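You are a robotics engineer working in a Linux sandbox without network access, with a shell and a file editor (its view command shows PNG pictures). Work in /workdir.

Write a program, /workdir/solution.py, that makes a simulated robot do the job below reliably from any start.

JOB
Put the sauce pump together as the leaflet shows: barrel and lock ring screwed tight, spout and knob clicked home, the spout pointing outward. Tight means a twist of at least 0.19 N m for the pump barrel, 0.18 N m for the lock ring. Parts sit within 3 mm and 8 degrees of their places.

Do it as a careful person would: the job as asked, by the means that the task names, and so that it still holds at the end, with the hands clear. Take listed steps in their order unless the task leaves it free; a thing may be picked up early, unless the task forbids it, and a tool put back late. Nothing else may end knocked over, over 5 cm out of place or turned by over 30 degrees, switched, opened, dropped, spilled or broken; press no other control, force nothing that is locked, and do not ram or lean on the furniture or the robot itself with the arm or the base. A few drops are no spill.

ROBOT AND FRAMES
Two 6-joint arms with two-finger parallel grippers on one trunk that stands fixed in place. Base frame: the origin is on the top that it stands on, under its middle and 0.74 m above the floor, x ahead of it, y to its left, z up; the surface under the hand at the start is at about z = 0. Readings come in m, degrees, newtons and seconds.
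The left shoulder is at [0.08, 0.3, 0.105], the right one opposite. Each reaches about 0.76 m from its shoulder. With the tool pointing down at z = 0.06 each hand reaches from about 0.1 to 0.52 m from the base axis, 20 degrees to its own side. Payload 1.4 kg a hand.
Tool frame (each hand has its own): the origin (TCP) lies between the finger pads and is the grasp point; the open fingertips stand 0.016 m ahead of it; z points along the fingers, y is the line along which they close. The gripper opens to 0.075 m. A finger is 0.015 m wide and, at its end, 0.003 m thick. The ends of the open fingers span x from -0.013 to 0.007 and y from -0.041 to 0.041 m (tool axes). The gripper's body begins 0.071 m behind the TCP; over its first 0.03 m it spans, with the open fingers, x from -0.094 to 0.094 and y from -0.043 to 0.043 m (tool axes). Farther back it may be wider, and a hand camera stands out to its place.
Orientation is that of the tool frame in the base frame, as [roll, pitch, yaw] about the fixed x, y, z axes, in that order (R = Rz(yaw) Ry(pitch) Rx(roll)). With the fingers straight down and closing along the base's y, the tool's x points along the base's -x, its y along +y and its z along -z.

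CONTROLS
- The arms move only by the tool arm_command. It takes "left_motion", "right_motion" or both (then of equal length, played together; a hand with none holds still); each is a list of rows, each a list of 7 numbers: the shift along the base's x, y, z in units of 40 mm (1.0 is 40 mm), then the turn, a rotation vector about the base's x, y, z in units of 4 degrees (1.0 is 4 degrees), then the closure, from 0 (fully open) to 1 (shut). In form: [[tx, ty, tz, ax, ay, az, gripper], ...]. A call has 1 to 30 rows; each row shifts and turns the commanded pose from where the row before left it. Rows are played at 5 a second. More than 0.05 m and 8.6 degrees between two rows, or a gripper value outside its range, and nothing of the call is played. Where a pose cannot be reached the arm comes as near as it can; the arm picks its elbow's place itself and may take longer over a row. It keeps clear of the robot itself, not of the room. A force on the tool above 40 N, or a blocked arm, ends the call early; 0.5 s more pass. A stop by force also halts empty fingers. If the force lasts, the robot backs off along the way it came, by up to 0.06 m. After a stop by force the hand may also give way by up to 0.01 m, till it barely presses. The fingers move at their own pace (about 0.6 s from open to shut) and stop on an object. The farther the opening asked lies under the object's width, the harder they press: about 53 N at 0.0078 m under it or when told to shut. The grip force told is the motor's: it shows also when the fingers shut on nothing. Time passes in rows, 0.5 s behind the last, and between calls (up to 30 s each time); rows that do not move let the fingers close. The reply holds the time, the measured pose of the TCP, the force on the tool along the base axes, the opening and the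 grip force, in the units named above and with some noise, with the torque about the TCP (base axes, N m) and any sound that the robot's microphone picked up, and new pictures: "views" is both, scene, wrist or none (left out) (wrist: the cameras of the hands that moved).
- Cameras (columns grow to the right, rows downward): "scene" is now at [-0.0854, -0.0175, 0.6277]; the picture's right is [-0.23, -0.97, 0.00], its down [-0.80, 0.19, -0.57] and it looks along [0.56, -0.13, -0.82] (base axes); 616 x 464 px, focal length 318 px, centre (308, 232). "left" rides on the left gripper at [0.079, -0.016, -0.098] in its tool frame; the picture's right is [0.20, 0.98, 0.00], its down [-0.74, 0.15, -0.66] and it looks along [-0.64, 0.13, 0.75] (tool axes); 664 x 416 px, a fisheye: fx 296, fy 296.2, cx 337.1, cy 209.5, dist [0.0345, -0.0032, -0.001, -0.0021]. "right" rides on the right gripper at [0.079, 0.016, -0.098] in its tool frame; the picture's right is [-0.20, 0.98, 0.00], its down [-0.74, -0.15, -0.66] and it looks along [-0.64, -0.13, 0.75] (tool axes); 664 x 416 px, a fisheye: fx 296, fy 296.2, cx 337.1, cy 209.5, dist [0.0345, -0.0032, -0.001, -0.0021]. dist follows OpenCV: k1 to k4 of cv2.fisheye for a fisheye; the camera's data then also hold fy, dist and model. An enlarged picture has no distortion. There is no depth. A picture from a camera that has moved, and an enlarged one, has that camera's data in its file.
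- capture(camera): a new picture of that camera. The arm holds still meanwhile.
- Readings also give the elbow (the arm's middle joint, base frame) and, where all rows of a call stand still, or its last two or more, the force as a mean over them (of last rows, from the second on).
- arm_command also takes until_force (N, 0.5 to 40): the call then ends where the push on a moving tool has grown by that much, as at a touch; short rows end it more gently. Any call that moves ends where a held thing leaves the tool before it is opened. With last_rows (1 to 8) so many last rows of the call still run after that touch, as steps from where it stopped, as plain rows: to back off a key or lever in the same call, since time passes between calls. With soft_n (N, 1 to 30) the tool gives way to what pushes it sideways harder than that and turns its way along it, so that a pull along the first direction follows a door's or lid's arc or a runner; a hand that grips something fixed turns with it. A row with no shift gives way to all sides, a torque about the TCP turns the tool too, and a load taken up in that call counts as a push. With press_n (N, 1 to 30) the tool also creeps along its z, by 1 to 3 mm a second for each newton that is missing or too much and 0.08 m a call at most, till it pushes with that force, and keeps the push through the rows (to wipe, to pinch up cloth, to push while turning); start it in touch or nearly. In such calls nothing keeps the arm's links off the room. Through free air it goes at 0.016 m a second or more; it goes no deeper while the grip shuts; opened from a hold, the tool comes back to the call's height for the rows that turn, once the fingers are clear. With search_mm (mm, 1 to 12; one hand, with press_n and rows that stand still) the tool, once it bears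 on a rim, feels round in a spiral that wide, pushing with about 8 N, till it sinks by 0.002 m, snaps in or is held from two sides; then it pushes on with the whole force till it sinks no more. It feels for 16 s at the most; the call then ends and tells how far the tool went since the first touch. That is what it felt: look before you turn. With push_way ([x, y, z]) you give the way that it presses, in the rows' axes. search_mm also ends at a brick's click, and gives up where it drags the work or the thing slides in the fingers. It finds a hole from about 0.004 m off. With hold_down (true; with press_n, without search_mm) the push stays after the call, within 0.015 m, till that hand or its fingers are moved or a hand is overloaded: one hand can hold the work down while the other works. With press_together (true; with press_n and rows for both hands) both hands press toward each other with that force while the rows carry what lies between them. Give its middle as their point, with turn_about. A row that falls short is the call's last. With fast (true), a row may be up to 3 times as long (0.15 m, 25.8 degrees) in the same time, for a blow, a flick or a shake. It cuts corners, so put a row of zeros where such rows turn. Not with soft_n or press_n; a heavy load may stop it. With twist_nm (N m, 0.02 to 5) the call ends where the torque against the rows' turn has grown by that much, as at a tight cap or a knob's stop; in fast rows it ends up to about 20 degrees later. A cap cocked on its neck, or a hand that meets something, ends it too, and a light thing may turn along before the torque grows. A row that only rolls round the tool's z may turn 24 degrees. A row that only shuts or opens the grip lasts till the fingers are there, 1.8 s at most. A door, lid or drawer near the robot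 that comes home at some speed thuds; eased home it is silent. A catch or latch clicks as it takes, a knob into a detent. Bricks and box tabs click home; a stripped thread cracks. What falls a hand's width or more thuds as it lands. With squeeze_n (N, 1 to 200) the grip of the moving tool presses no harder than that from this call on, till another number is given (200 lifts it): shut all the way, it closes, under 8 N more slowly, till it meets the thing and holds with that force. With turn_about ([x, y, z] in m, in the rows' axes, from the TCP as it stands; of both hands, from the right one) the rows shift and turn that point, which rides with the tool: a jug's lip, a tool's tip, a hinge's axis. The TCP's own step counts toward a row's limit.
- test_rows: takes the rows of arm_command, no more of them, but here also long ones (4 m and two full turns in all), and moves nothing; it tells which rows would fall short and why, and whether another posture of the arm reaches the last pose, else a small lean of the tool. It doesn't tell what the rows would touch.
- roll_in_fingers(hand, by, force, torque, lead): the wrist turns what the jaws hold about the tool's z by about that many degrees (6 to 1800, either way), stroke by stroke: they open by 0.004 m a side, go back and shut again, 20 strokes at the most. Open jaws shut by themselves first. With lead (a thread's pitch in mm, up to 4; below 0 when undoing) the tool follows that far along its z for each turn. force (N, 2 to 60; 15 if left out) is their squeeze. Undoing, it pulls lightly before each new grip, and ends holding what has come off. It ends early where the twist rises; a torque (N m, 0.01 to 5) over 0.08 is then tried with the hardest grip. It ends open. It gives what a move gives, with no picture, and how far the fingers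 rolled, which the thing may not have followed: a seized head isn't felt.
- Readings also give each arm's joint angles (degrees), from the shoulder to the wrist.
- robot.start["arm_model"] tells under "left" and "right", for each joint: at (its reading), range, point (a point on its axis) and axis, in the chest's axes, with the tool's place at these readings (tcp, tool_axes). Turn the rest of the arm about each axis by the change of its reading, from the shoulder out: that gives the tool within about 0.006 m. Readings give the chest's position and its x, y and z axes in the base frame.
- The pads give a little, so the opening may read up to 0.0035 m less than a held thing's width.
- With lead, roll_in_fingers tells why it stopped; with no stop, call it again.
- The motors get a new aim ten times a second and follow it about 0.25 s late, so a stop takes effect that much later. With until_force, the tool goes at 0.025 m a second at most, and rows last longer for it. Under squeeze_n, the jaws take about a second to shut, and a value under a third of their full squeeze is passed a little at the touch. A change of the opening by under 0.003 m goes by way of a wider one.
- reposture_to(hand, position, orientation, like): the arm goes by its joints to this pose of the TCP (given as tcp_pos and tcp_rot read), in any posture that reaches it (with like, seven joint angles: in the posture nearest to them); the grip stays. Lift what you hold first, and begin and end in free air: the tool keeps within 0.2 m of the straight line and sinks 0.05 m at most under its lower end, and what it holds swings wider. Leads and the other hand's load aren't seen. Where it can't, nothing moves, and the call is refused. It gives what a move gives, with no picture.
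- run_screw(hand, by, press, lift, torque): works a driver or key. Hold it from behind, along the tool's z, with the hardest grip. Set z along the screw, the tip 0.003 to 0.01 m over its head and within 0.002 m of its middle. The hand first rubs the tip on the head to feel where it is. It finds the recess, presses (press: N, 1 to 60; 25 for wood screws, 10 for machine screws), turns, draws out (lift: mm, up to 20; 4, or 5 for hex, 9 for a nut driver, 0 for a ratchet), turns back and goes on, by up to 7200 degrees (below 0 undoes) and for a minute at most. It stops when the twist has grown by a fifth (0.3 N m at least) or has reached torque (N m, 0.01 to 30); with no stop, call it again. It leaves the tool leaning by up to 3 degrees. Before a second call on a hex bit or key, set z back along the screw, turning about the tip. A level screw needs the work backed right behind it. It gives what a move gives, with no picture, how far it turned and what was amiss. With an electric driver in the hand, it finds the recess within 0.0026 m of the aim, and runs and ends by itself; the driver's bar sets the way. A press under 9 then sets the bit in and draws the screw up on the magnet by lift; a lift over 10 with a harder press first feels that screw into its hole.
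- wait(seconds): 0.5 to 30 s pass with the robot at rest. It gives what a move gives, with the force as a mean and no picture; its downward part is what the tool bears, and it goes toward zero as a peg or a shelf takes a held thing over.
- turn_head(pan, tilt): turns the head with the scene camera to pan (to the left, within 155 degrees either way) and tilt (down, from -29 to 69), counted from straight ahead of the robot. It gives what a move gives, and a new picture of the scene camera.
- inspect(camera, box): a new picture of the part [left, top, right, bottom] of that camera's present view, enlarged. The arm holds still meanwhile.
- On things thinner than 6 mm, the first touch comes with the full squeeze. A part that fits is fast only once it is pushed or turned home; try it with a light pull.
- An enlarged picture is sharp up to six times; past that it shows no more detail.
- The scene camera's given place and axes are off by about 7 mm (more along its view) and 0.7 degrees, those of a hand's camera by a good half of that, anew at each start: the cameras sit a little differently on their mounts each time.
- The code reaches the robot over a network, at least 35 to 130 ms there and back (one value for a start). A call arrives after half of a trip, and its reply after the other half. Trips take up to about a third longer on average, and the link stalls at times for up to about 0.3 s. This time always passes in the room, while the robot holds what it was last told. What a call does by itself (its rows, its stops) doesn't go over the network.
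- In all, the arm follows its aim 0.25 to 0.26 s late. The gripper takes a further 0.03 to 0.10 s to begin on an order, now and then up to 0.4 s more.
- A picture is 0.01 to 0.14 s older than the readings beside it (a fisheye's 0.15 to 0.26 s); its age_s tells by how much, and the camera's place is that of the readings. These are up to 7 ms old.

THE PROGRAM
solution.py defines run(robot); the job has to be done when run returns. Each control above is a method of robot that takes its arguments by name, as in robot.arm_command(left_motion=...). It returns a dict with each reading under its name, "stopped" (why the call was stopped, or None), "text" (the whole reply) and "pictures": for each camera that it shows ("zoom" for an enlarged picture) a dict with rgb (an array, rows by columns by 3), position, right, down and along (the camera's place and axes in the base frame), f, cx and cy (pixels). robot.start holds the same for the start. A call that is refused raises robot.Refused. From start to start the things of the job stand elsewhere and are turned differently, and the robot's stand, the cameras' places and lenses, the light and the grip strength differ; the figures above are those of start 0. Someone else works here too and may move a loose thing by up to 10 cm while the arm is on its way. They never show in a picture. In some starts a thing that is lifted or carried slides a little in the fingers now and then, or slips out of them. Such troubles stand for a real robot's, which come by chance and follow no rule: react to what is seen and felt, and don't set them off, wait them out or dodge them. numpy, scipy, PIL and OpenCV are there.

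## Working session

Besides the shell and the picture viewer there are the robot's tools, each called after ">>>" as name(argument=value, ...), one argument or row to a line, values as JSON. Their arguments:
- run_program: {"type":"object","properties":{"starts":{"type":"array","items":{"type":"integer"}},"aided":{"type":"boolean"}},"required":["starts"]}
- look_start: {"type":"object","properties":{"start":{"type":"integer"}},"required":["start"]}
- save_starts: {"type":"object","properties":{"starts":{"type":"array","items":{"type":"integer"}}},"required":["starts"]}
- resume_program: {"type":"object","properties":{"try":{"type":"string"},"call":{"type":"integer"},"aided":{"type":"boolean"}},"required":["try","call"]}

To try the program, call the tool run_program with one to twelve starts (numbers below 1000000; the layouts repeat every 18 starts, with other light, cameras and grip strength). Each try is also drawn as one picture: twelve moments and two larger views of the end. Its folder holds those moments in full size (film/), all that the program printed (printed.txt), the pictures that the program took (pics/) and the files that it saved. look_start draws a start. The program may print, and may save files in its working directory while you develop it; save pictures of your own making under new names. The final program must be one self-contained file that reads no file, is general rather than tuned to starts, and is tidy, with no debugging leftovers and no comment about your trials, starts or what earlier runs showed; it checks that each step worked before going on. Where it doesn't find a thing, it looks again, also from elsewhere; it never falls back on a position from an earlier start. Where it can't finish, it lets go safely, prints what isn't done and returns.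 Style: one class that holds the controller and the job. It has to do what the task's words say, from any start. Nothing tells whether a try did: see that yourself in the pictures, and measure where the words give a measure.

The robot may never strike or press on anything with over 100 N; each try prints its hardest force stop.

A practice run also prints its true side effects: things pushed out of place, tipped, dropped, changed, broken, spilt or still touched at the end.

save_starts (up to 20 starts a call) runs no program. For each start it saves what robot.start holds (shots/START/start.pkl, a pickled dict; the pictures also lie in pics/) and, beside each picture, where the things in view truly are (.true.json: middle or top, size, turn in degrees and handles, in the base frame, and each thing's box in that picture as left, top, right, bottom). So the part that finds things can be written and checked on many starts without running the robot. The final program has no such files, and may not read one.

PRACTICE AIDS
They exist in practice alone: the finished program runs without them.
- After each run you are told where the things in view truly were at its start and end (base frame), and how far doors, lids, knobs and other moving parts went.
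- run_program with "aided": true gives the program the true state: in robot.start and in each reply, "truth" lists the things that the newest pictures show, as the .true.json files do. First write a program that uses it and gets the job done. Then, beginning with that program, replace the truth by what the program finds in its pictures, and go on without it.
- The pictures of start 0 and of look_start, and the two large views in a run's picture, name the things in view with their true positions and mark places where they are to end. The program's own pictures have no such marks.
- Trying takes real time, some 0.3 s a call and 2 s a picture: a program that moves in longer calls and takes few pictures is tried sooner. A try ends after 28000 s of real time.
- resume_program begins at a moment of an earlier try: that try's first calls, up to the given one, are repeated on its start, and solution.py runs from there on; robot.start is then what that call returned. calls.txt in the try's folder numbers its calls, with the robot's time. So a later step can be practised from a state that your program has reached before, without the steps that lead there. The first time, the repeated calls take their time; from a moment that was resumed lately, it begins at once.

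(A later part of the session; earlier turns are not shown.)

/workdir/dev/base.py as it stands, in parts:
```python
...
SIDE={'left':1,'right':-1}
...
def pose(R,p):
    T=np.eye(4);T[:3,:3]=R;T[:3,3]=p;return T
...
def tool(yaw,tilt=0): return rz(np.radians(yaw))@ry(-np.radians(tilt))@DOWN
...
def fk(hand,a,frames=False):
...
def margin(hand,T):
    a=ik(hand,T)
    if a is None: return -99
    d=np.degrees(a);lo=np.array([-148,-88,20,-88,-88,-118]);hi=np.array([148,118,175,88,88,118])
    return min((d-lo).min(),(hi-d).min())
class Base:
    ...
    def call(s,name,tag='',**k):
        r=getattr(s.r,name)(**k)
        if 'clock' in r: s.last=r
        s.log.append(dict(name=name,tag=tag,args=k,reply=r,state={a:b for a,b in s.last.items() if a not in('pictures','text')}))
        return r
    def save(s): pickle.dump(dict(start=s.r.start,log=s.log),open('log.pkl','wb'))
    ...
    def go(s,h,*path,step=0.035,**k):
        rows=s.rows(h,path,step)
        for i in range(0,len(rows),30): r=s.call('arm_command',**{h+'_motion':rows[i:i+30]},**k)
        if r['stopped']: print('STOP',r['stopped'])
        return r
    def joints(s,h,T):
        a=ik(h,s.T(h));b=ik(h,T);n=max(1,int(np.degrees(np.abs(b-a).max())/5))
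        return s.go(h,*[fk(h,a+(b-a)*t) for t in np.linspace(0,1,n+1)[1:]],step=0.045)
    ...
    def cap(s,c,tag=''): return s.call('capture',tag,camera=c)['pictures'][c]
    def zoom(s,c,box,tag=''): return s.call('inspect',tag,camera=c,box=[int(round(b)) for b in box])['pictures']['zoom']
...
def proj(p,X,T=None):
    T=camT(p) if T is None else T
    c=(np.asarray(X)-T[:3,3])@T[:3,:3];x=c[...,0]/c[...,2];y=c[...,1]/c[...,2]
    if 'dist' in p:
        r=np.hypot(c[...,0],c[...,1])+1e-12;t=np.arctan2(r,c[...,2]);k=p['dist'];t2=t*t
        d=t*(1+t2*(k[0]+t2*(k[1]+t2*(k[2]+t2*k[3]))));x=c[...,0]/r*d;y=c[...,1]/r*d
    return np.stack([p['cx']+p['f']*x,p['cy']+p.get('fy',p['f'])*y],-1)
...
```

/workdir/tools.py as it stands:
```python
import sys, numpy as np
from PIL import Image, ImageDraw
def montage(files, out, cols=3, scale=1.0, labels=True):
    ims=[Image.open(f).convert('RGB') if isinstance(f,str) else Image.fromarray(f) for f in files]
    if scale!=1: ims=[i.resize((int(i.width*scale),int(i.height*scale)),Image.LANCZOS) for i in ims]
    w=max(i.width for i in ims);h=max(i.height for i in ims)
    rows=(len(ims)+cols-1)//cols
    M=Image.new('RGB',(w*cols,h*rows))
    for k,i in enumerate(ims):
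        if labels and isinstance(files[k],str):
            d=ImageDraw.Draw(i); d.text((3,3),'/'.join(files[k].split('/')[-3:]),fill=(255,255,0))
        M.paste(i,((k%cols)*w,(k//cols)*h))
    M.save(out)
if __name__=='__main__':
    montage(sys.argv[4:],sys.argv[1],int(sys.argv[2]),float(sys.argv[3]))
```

View /workdir/tmp/a.png

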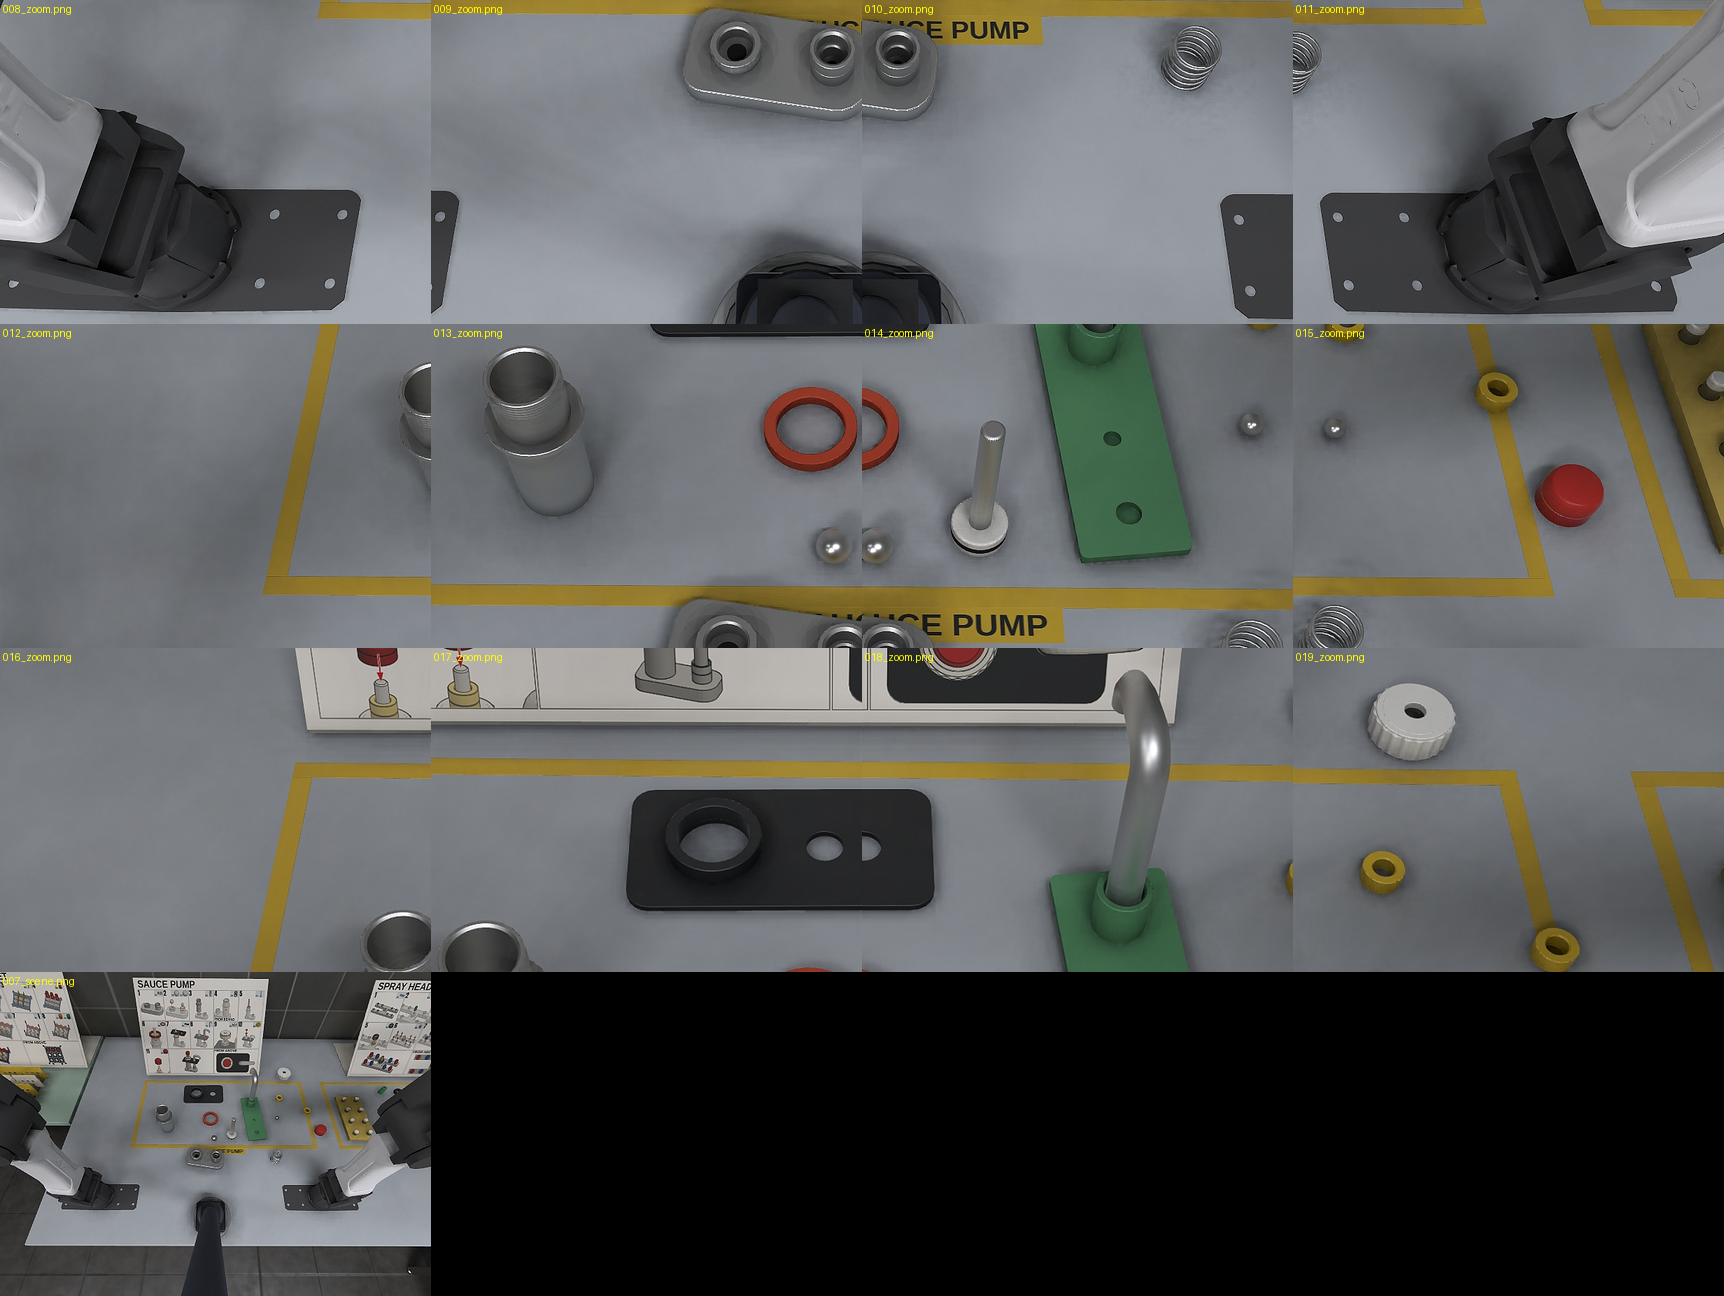

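```bash
cd /workdir; cat > solution.py <<'EOF'
import sys; sys.path.insert(0,'/workdir/dev')
from base import *
import time
def run(robot):
    b=Base(robot)
    park={h:fk(h,np.radians([SIDE[h]*85,-10,85,80,0,0])) for h in SIDE}
    for h in SIDE:
        T=b.T(h); b.go(h,pose(tool(0,20),T[:3,3]+[-0.03,0,0.09])); b.joints(h,park[h])
    r=b.call('turn_head','scene',pan=0,tilt=60);p=r['pictures']['scene']
    things=[t for t in r['truth'] if t['name'] not in('jet strainer',)]
    things.append(dict(name='small ball',centre=[0.322,-0.217,0.007],size=[.013]*3))
    def box(p,t,m=0.008):
        c=np.array(t['centre']);s=np.array(t['size']);a=max(s[:2])/2+m
        uv=proj(p,[c+[i*a,j*a,k*(s[2]/2+m)] for i in(-1,1) for j in(-1,1) for k in(-1,1)])
        return [*uv.min(0),*uv.max(0)]
    for t in things: b.zoom('scene',box(p,t),'S '+t['name'])
    for y in (0.23,-0.23): b.zoom('scene',box(p,dict(centre=[0.06,y,0],size=[.08,.08,0])),'plate')
    views={'right':[([0.22,-0.16,0.15],60,10,['valve foot','plunger','large ball','lid gasket']),([0.3,-0.27,0.14],20,20,['lock ring','portion collar','spout tube','small ball']),([0.30,-0.3,0.10],-20,0,['plunger knob','portion collar']),([0.20,-0.17,0.12],40,0,['return spring']),([0.42,-0.22,0.13],75,30,['spout tube'])],
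           'left':[([0.24,0.2,0.15],-40,25,['pump barrel','pump lid','valve foot']),([0.17,0.06,0.12],-75,5,['valve foot']),([0.40,0.08,0.13],-35,10,['pump lid','lid gasket'])]}
    for h in views:
        s=SIDE[h]
        b.joints(h,pose(tool(0,20),[0.3,0.3*s,0.22]))
        for pos,yaw,tl,names in views[h]:
            T=pose(tool(yaw,tl),pos);print(margin(h,T))
            b.joints(h,T);b.call('arm_command',**{h+'_motion':[[0]*7]});p=b.cap(h,'H')
            for t in things:
                if t['name'] in names:
                    bx=np.array(box(p,t,0.015));bx=np.clip(bx,0,[664,416,664,416])
                    try:b.zoom(h,bx,'H '+t['name'])
                    except robot.Refused as e: print(t['name'],e)
        b.joints(h,pose(tool(0,20),[0.3,0.3*s,0.22]));b.joints(h,park[h])
    b.save()
EOF
```

```text
(no output)
```

>>> run_program(
  starts=[0],
  aided=true,
)

```text
start 0: the program ran to its end; ended at 66 s after 72 calls; force stops 0; side effects: none; picture: runs/005_start0/film.png
truly, at the start (base frame, m): valve foot middle [0.172, 0.018, 0.022], turned -99.0 degrees; large ball middle [0.241, -0.008, 0.01], turned -103.0 degrees; small ball middle [0.322, -0.217, 0.007], turned 2.0 degrees; return spring middle [0.173, -0.191, 0.018], turned -171.0 degrees; plunger middle [0.254, -0.063, 0.05], turned -151.0 degrees; lid gasket middle [0.319, 0.005, 0.004], turned 174.0 degrees; pump lid middle [0.426, 0.031, 0.007], turned -89.0 degrees; portion collar middle [0.406, -0.236, 0.005], turned -87.0 degrees; portion collar middle [0.352, -0.323, 0.005], turned 129.0 degrees; pump barrel middle [0.283, 0.142, 0.05], turned 43.0 degrees; spout tube middle [0.403, -0.129, 0.068], turned 6.0 degrees; lock ring middle [0.521,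 -0.269, 0.009], turned 26.0 degrees; plunger knob middle [0.273, -0.35, 0.012], turned 17.0 degrees; jet strainer middle [0.391, -0.453, 0.016], turned 90.0 degrees; jet strainer middle [0.347, -0.453, 0.016], turned 90.0 degrees; jet strainer middle [0.303, -0.453, 0.016], turned 90.0 degrees
truly, at the end (base frame, m): valve foot middle [0.172, 0.018, 0.022], turned -99.0 degrees; large ball middle [0.241, -0.008, 0.01], turned -103.0 degrees; small ball middle [0.322, -0.217, 0.007], turned 2.0 degrees; return spring middle [0.173, -0.191, 0.018], turned -171.0 degrees; plunger middle [0.254, -0.063, 0.05], turned -151.0 degrees; lid gasket middle [0.319, 0.005, 0.004], turned 174.0 degrees; pump lid middle [0.426, 0.031, 0.007], turned -89.0 degrees; portion collar middle [0.406, -0.236, 0.005], turned -87.0 degrees; portion collar middle [0.352, -0.323, 0.005], turned 129.0 degrees; pump barrel middle [0.283, 0.142, 0.05], turned 43.0 degrees; spout tube middle [0.403, -0.129, 0.068], turned 6.0 degrees; lock ring middle [0.521, -0.269, 0.009], turned 26.0 degrees; plunger knob middle [0.273, -0.35, 0.012], turned 17.0 degrees; jet strainer middle [0.259, -0.497, 0.016], turned 90.0 degrees; jet strainer middle [0.259, -0.453, 0.016], turned 90.0 degrees; jet strainer middle [0.303, -0.497, 0.016], turned 90.0 degrees
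14.138943926063064
26.38002546491314
18.240512990477754
13.140004533513135
21.816699354249465
25.32252912164607
17.926010018821103
11.61728482431846
```

```bash
cd /workdir; cat >> tools.py <<'EOF'
def load(run):
    import pickle,glob
    d=glob.glob(f'/workdir/runs/{run:03d}_*')[0]
    return pickle.load(open(d+'/log.pkl','rb'))
def pics(L,prefix=''):
    return [(e['tag'],list(e['reply']['pictures'].values())[0],e['state']) for e in L['log'] if e['reply'].get('pictures') and e['tag'].startswith(prefix)]
EOF
rm -f tmp/a.png; python3 - <<'EOF'
from tools import *
L=load(5);P=pics(L,'H ')
for i,(t,p,s) in enumerate(P): print(i,t,p['rgb'].shape,p['f'],p['cx'],p['cy'],p['along'])
print([t for t,p,s in pics(L,'S ')])
montage([p['rgb'] for t,p,s in P],'tmp/a.png',4,0.7)
EOF
```

```text
0 H valve foot (664, 664, 3) 787.6 -121.2 499.9 [ 0.4978  0.5898 -0.6359]
1 H large ball (664, 664, 3) 2452.5 -307.0 564.1 [ 0.4978  0.5898 -0.6359]
2 H plunger (664, 664, 3) 1128.5 147.8 393.6 [ 0.4978  0.5898 -0.6359]
3 H lid gasket (664, 664, 3) 2050.0 153.7 314.0 [ 0.4978  0.5898 -0.6359]
4 H small ball (664, 664, 3) 1860.1 -49.2 1303.8 [ 0.8553  0.1774 -0.4868]
5 H portion collar (664, 664, 3) 2477.0 248.8 960.4 [ 0.8553  0.1774 -0.4868]
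6 H portion collar (664, 664, 3) 1848.5 959.1 1182.5 [ 0.8553  0.1774 -0.4869]
7 H spout tube (664, 664, 3) 778.1 -96.0 391.7 [ 0.8552  0.1774 -0.4869]
8 H lock ring (664, 664, 3) 2477.0 620.1 426.5 [ 0.8552  0.1774 -0.4869]
9 H small ball (664, 664, 3) 1860.1 -49.2 1303.8 [ 0.8552  0.1774 -0.4869]
10 H portion collar (664, 664, 3) 1756.8 -521.7 547.7 [ 0.5651 -0.3467 -0.7486]
11 H portion collar (664, 664, 3) 1830.3 270.9 542.0 [ 0.5651 -0.3467 -0.7486]
12 H plunger knob (664, 664, 3) 1089.6 722.3 710.1 [ 0.5651 -0.3467 -0.7486]
13 H return spring (664, 664, 3) 1109.9 350.9 912.8 [ 0.5797  0.3045 -0.7558]
14 H spout tube (664, 664, 3) 612.4 151.0 514.4 [ 0.3722  0.8653 -0.3355]
15 H valve foot (664, 664, 3) 333.7 715.6 715.6 [ 0.7784 -0.473  -0.4127]
16 H pump lid (664, 664, 3) 1092.0 476.5 483.1 [ 0.7784 -0.473  -0.4127]
17 H pump barrel (664, 664, 3) 814.0 460.2 622.0 [ 0.7784 -0.473  -0.4127]
18 H valve foot (664, 664, 3) 594.0 352.5 531.8 [ 0.3106 -0.6541 -0.6897]
19 H lid gasket (664, 664, 3) 751.8 797.2 862.8 [ 0.7026 -0.3315 -0.6296]
20 H pump lid (664, 664, 3) 538.3 451.7 577.5 [ 0.7026 -0.3315 -0.6296]
['S valve foot', 'S large ball', 'S small ball', 'S return spring', 'S plunger', 'S lid gasket', 'S pump lid', 'S portion collar', 'S portion collar', 'S pump barrel', 'S spout tube', 'S lock ring', 'S plunger knob', 'S small ball']
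```

View /workdir/tmp/a.png

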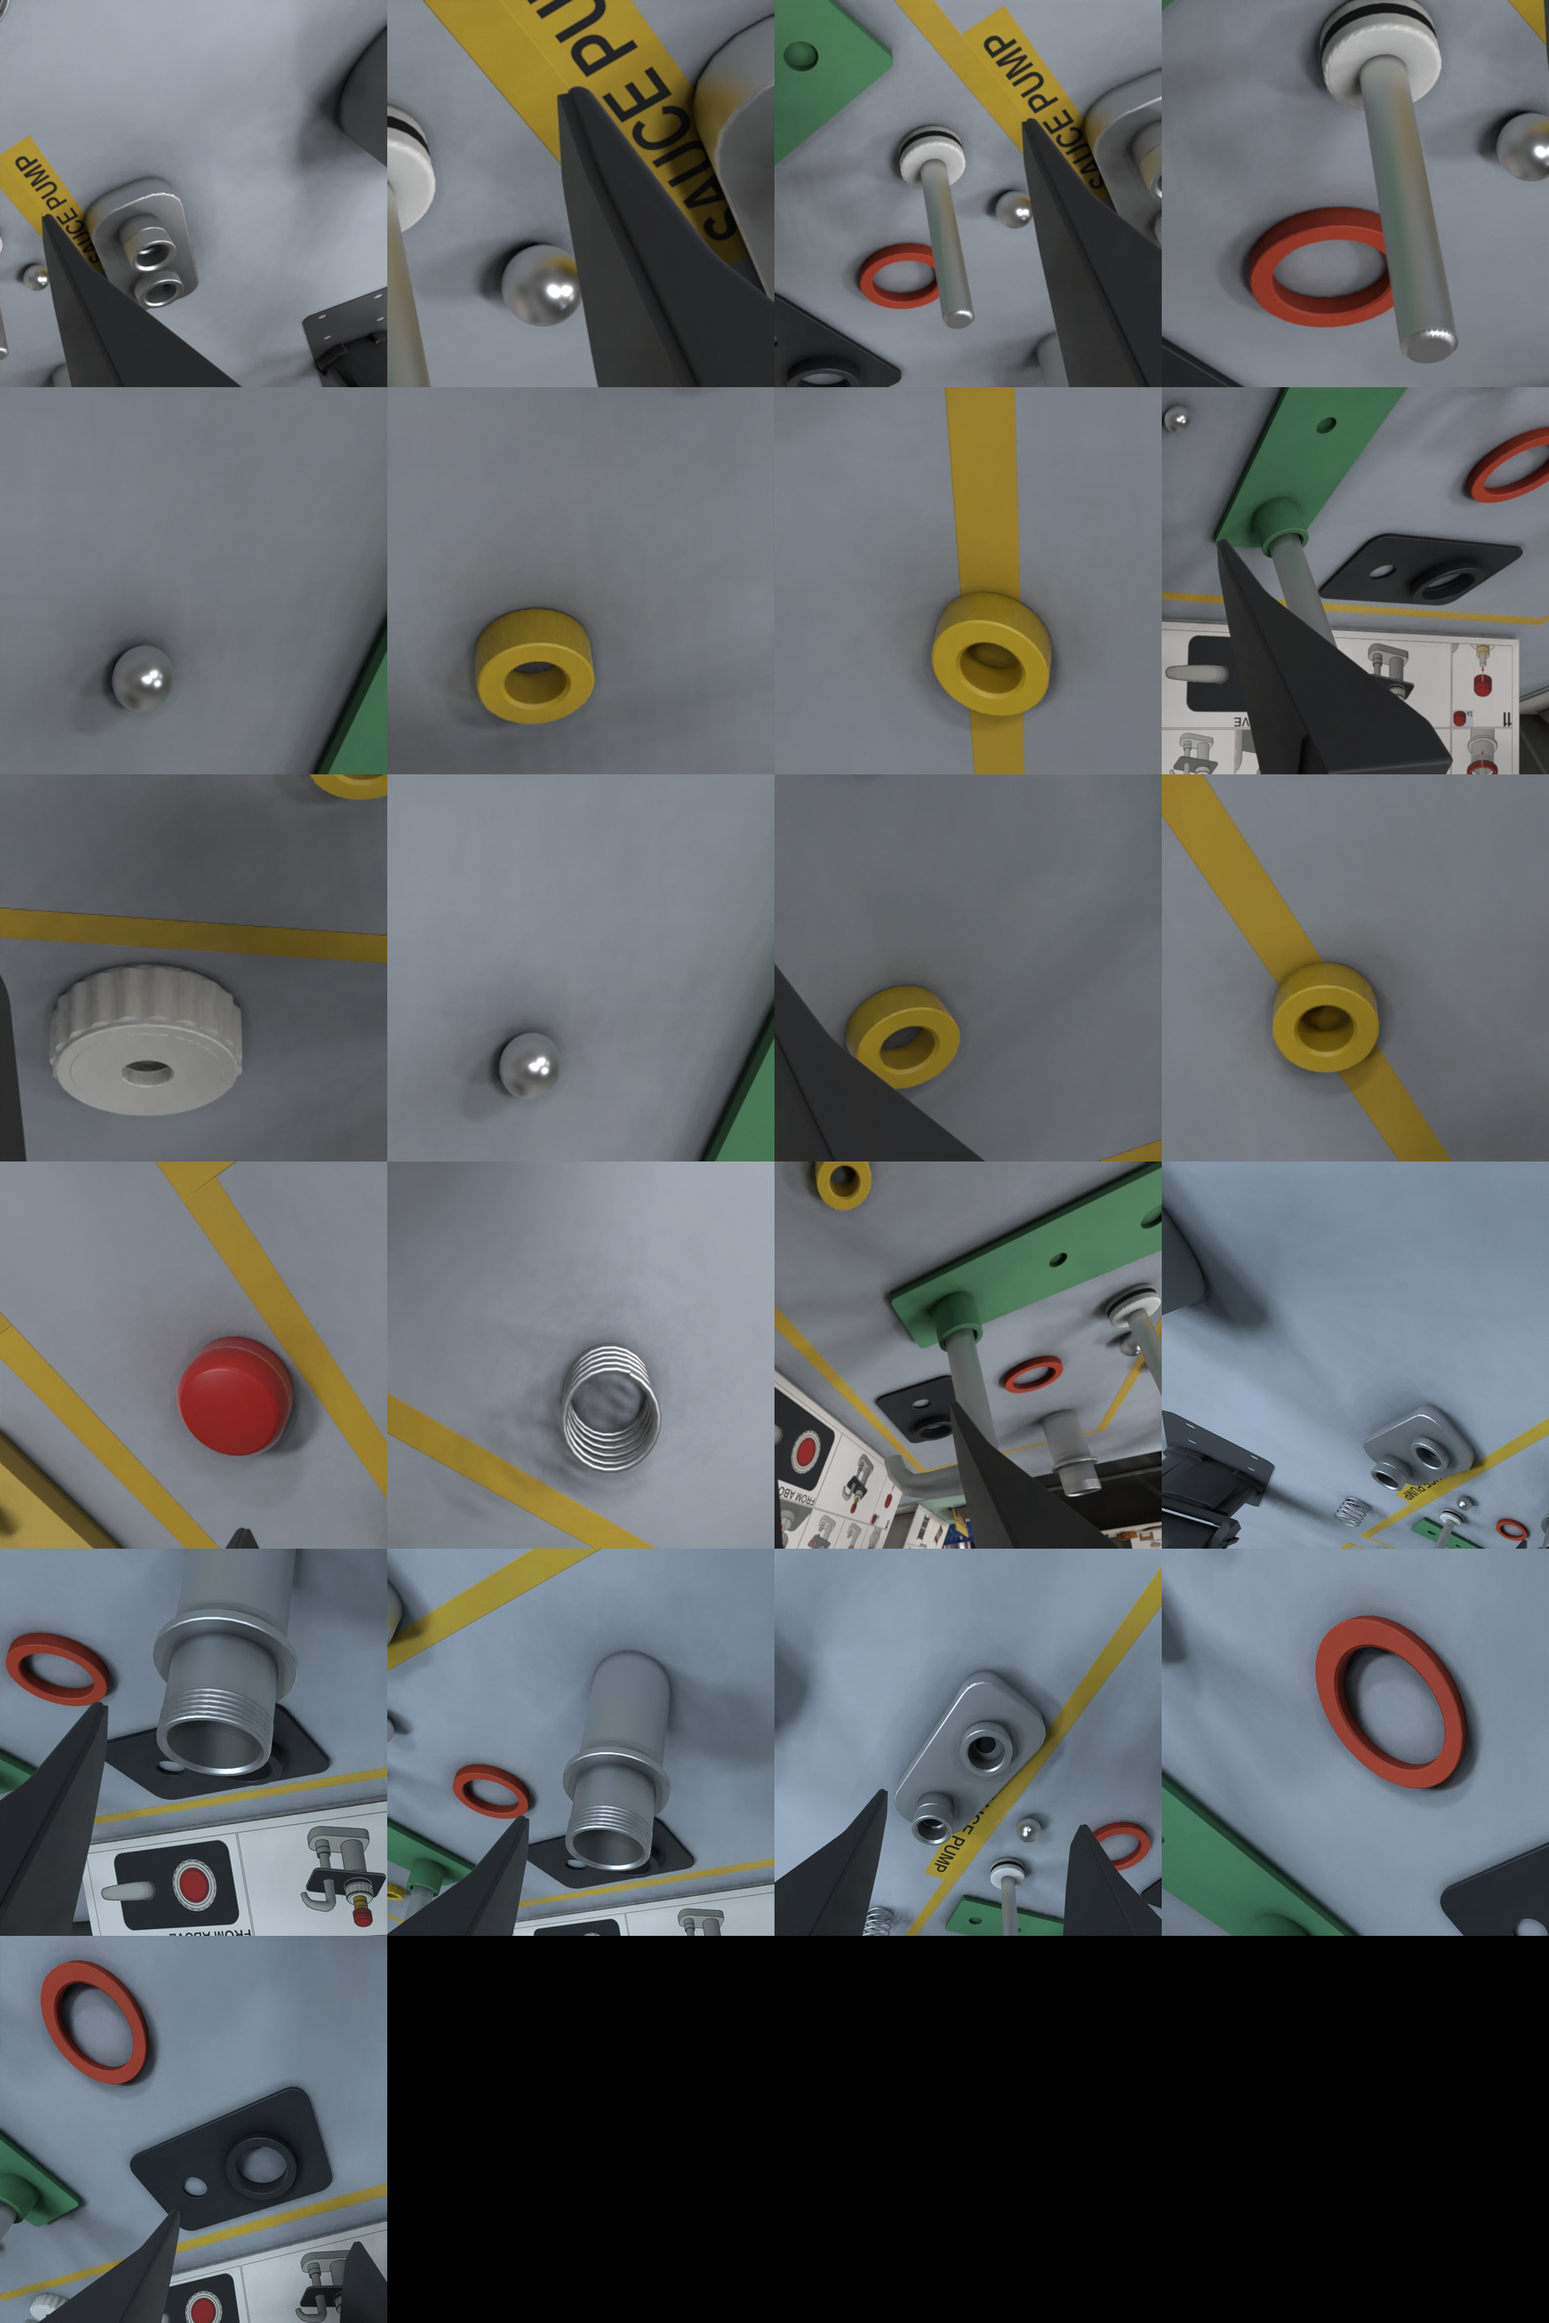

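```bash
cd /workdir; cat > dev/study1.py <<'EOF'
import sys;sys.path[:0]=['/workdir','/workdir/dev']
from tools import *; from base import *
L=load(4);P=pics(L,'tile')
def ortho(ps,x0,x1,y0,y1,res,z=0,T=None):
    xs=np.arange(x1,x0,-res);ys=np.arange(y1,y0,-res)
    X=np.stack(np.broadcast_arrays(xs[:,None],ys[None,:],z),-1)
    out=np.zeros(X.shape,np.uint8)
    for p in ps:
        uv=(proj(p,X,T)-0.5).astype(np.float32);h,w=p['rgb'].shape[:2]
        ok=(uv[...,0]>1)&(uv[...,0]<w-2)&(uv[...,1]>1)&(uv[...,1]<h-2)
        out[ok]=cv2.remap(p['rgb'],uv[...,0],uv[...,1],cv2.INTER_LINEAR)[ok]
    return out
if __name__=='__main__':
    o=ortho([p for t,p,s in P],0,0.6,-0.45,0.45,0.0005)
    Image.fromarray(o).save('tmp/a.png')
    g=o.astype(np.float32);y=(np.minimum(g[...,0],g[...,1])-g[...,2])/(g.sum(-1)/3+10)
    for r in (300,400,600,700):
        m=y[r]>0.3;e=np.nonzero(m[1:]!=m[:-1])[0]+0.5;print('x',0.6-r*0.0005,0.45-e*0.0005)
    for c in (500,700,1000,1300):
        m=y[:,c]>0.3;e=np.nonzero(m[1:]!=m[:-1])[0]+0.5;print('y',0.45-c*0.0005,0.6-e*0.0005)
    gr=g.mean(-1);n,lab,st,ce=cv2.connectedComponentsWithStats((gr>100).astype(np.uint8))
    for s,c in zip(st,ce):
        if 40<s[4]<200 and c[1]>950: print(s[2:],0.6-c[1]*0.0005,0.45-c[0]*0.0005)
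EOF
python3 dev/study1.py
```

```text
x 0.44999999999999996 [ 0.2648  0.2528 -0.3048 -0.3168 -0.3863 -0.3977]
x 0.39999999999999997 [ 0.2648  0.2528 -0.3048 -0.3168 -0.3863 -0.3983 -0.4198]
x 0.3 [ 0.2652  0.2528 -0.3052 -0.3172 -0.3863 -0.3983 -0.4202 -0.4388]
x 0.24999999999999994 [ 0.2652  0.2528 -0.3052 -0.3172 -0.3863 -0.3983 -0.4202 -0.4238]
y 0.2 [0.5017 0.4892 0.2322 0.2197]
y 0.09999999999999998 [0.5002 0.4882 0.2312 0.2197]
y -0.04999999999999999 [0.4987 0.4867 0.2307 0.2062 0.2037 0.1987]
y -0.2 [0.4972 0.4852 0.2297 0.2177]
[ 11  12 102] 0.08933823529411755 0.2654558823529412
[ 12  12 101] 0.08924257425742577 0.22472772277227723
[ 11  12 104] 0.08774519230769218 -0.1979759615384616
[11 11 99] 0.08757070707070702 -0.2379141414141414
[ 11  11 103] 0.04896601941747569 0.2654757281553398
[ 12  12 109] 0.04890825688073386 0.22486238532110095
[ 11  12 104] 0.04770673076923071 -0.19800480769230772
[11  8 68] 0.04841911764705875 0.4081838235294118
[11 11 97] 0.047567010309278235 -0.23796391752577323
[11 12 98] 0.0473010204081632 -0.3771632653061224
[ 12  24 170] 0.03474411764705876 0.06072352941176473
[ 12  23 122] 0.0347909836065573 -0.03478278688524589
```

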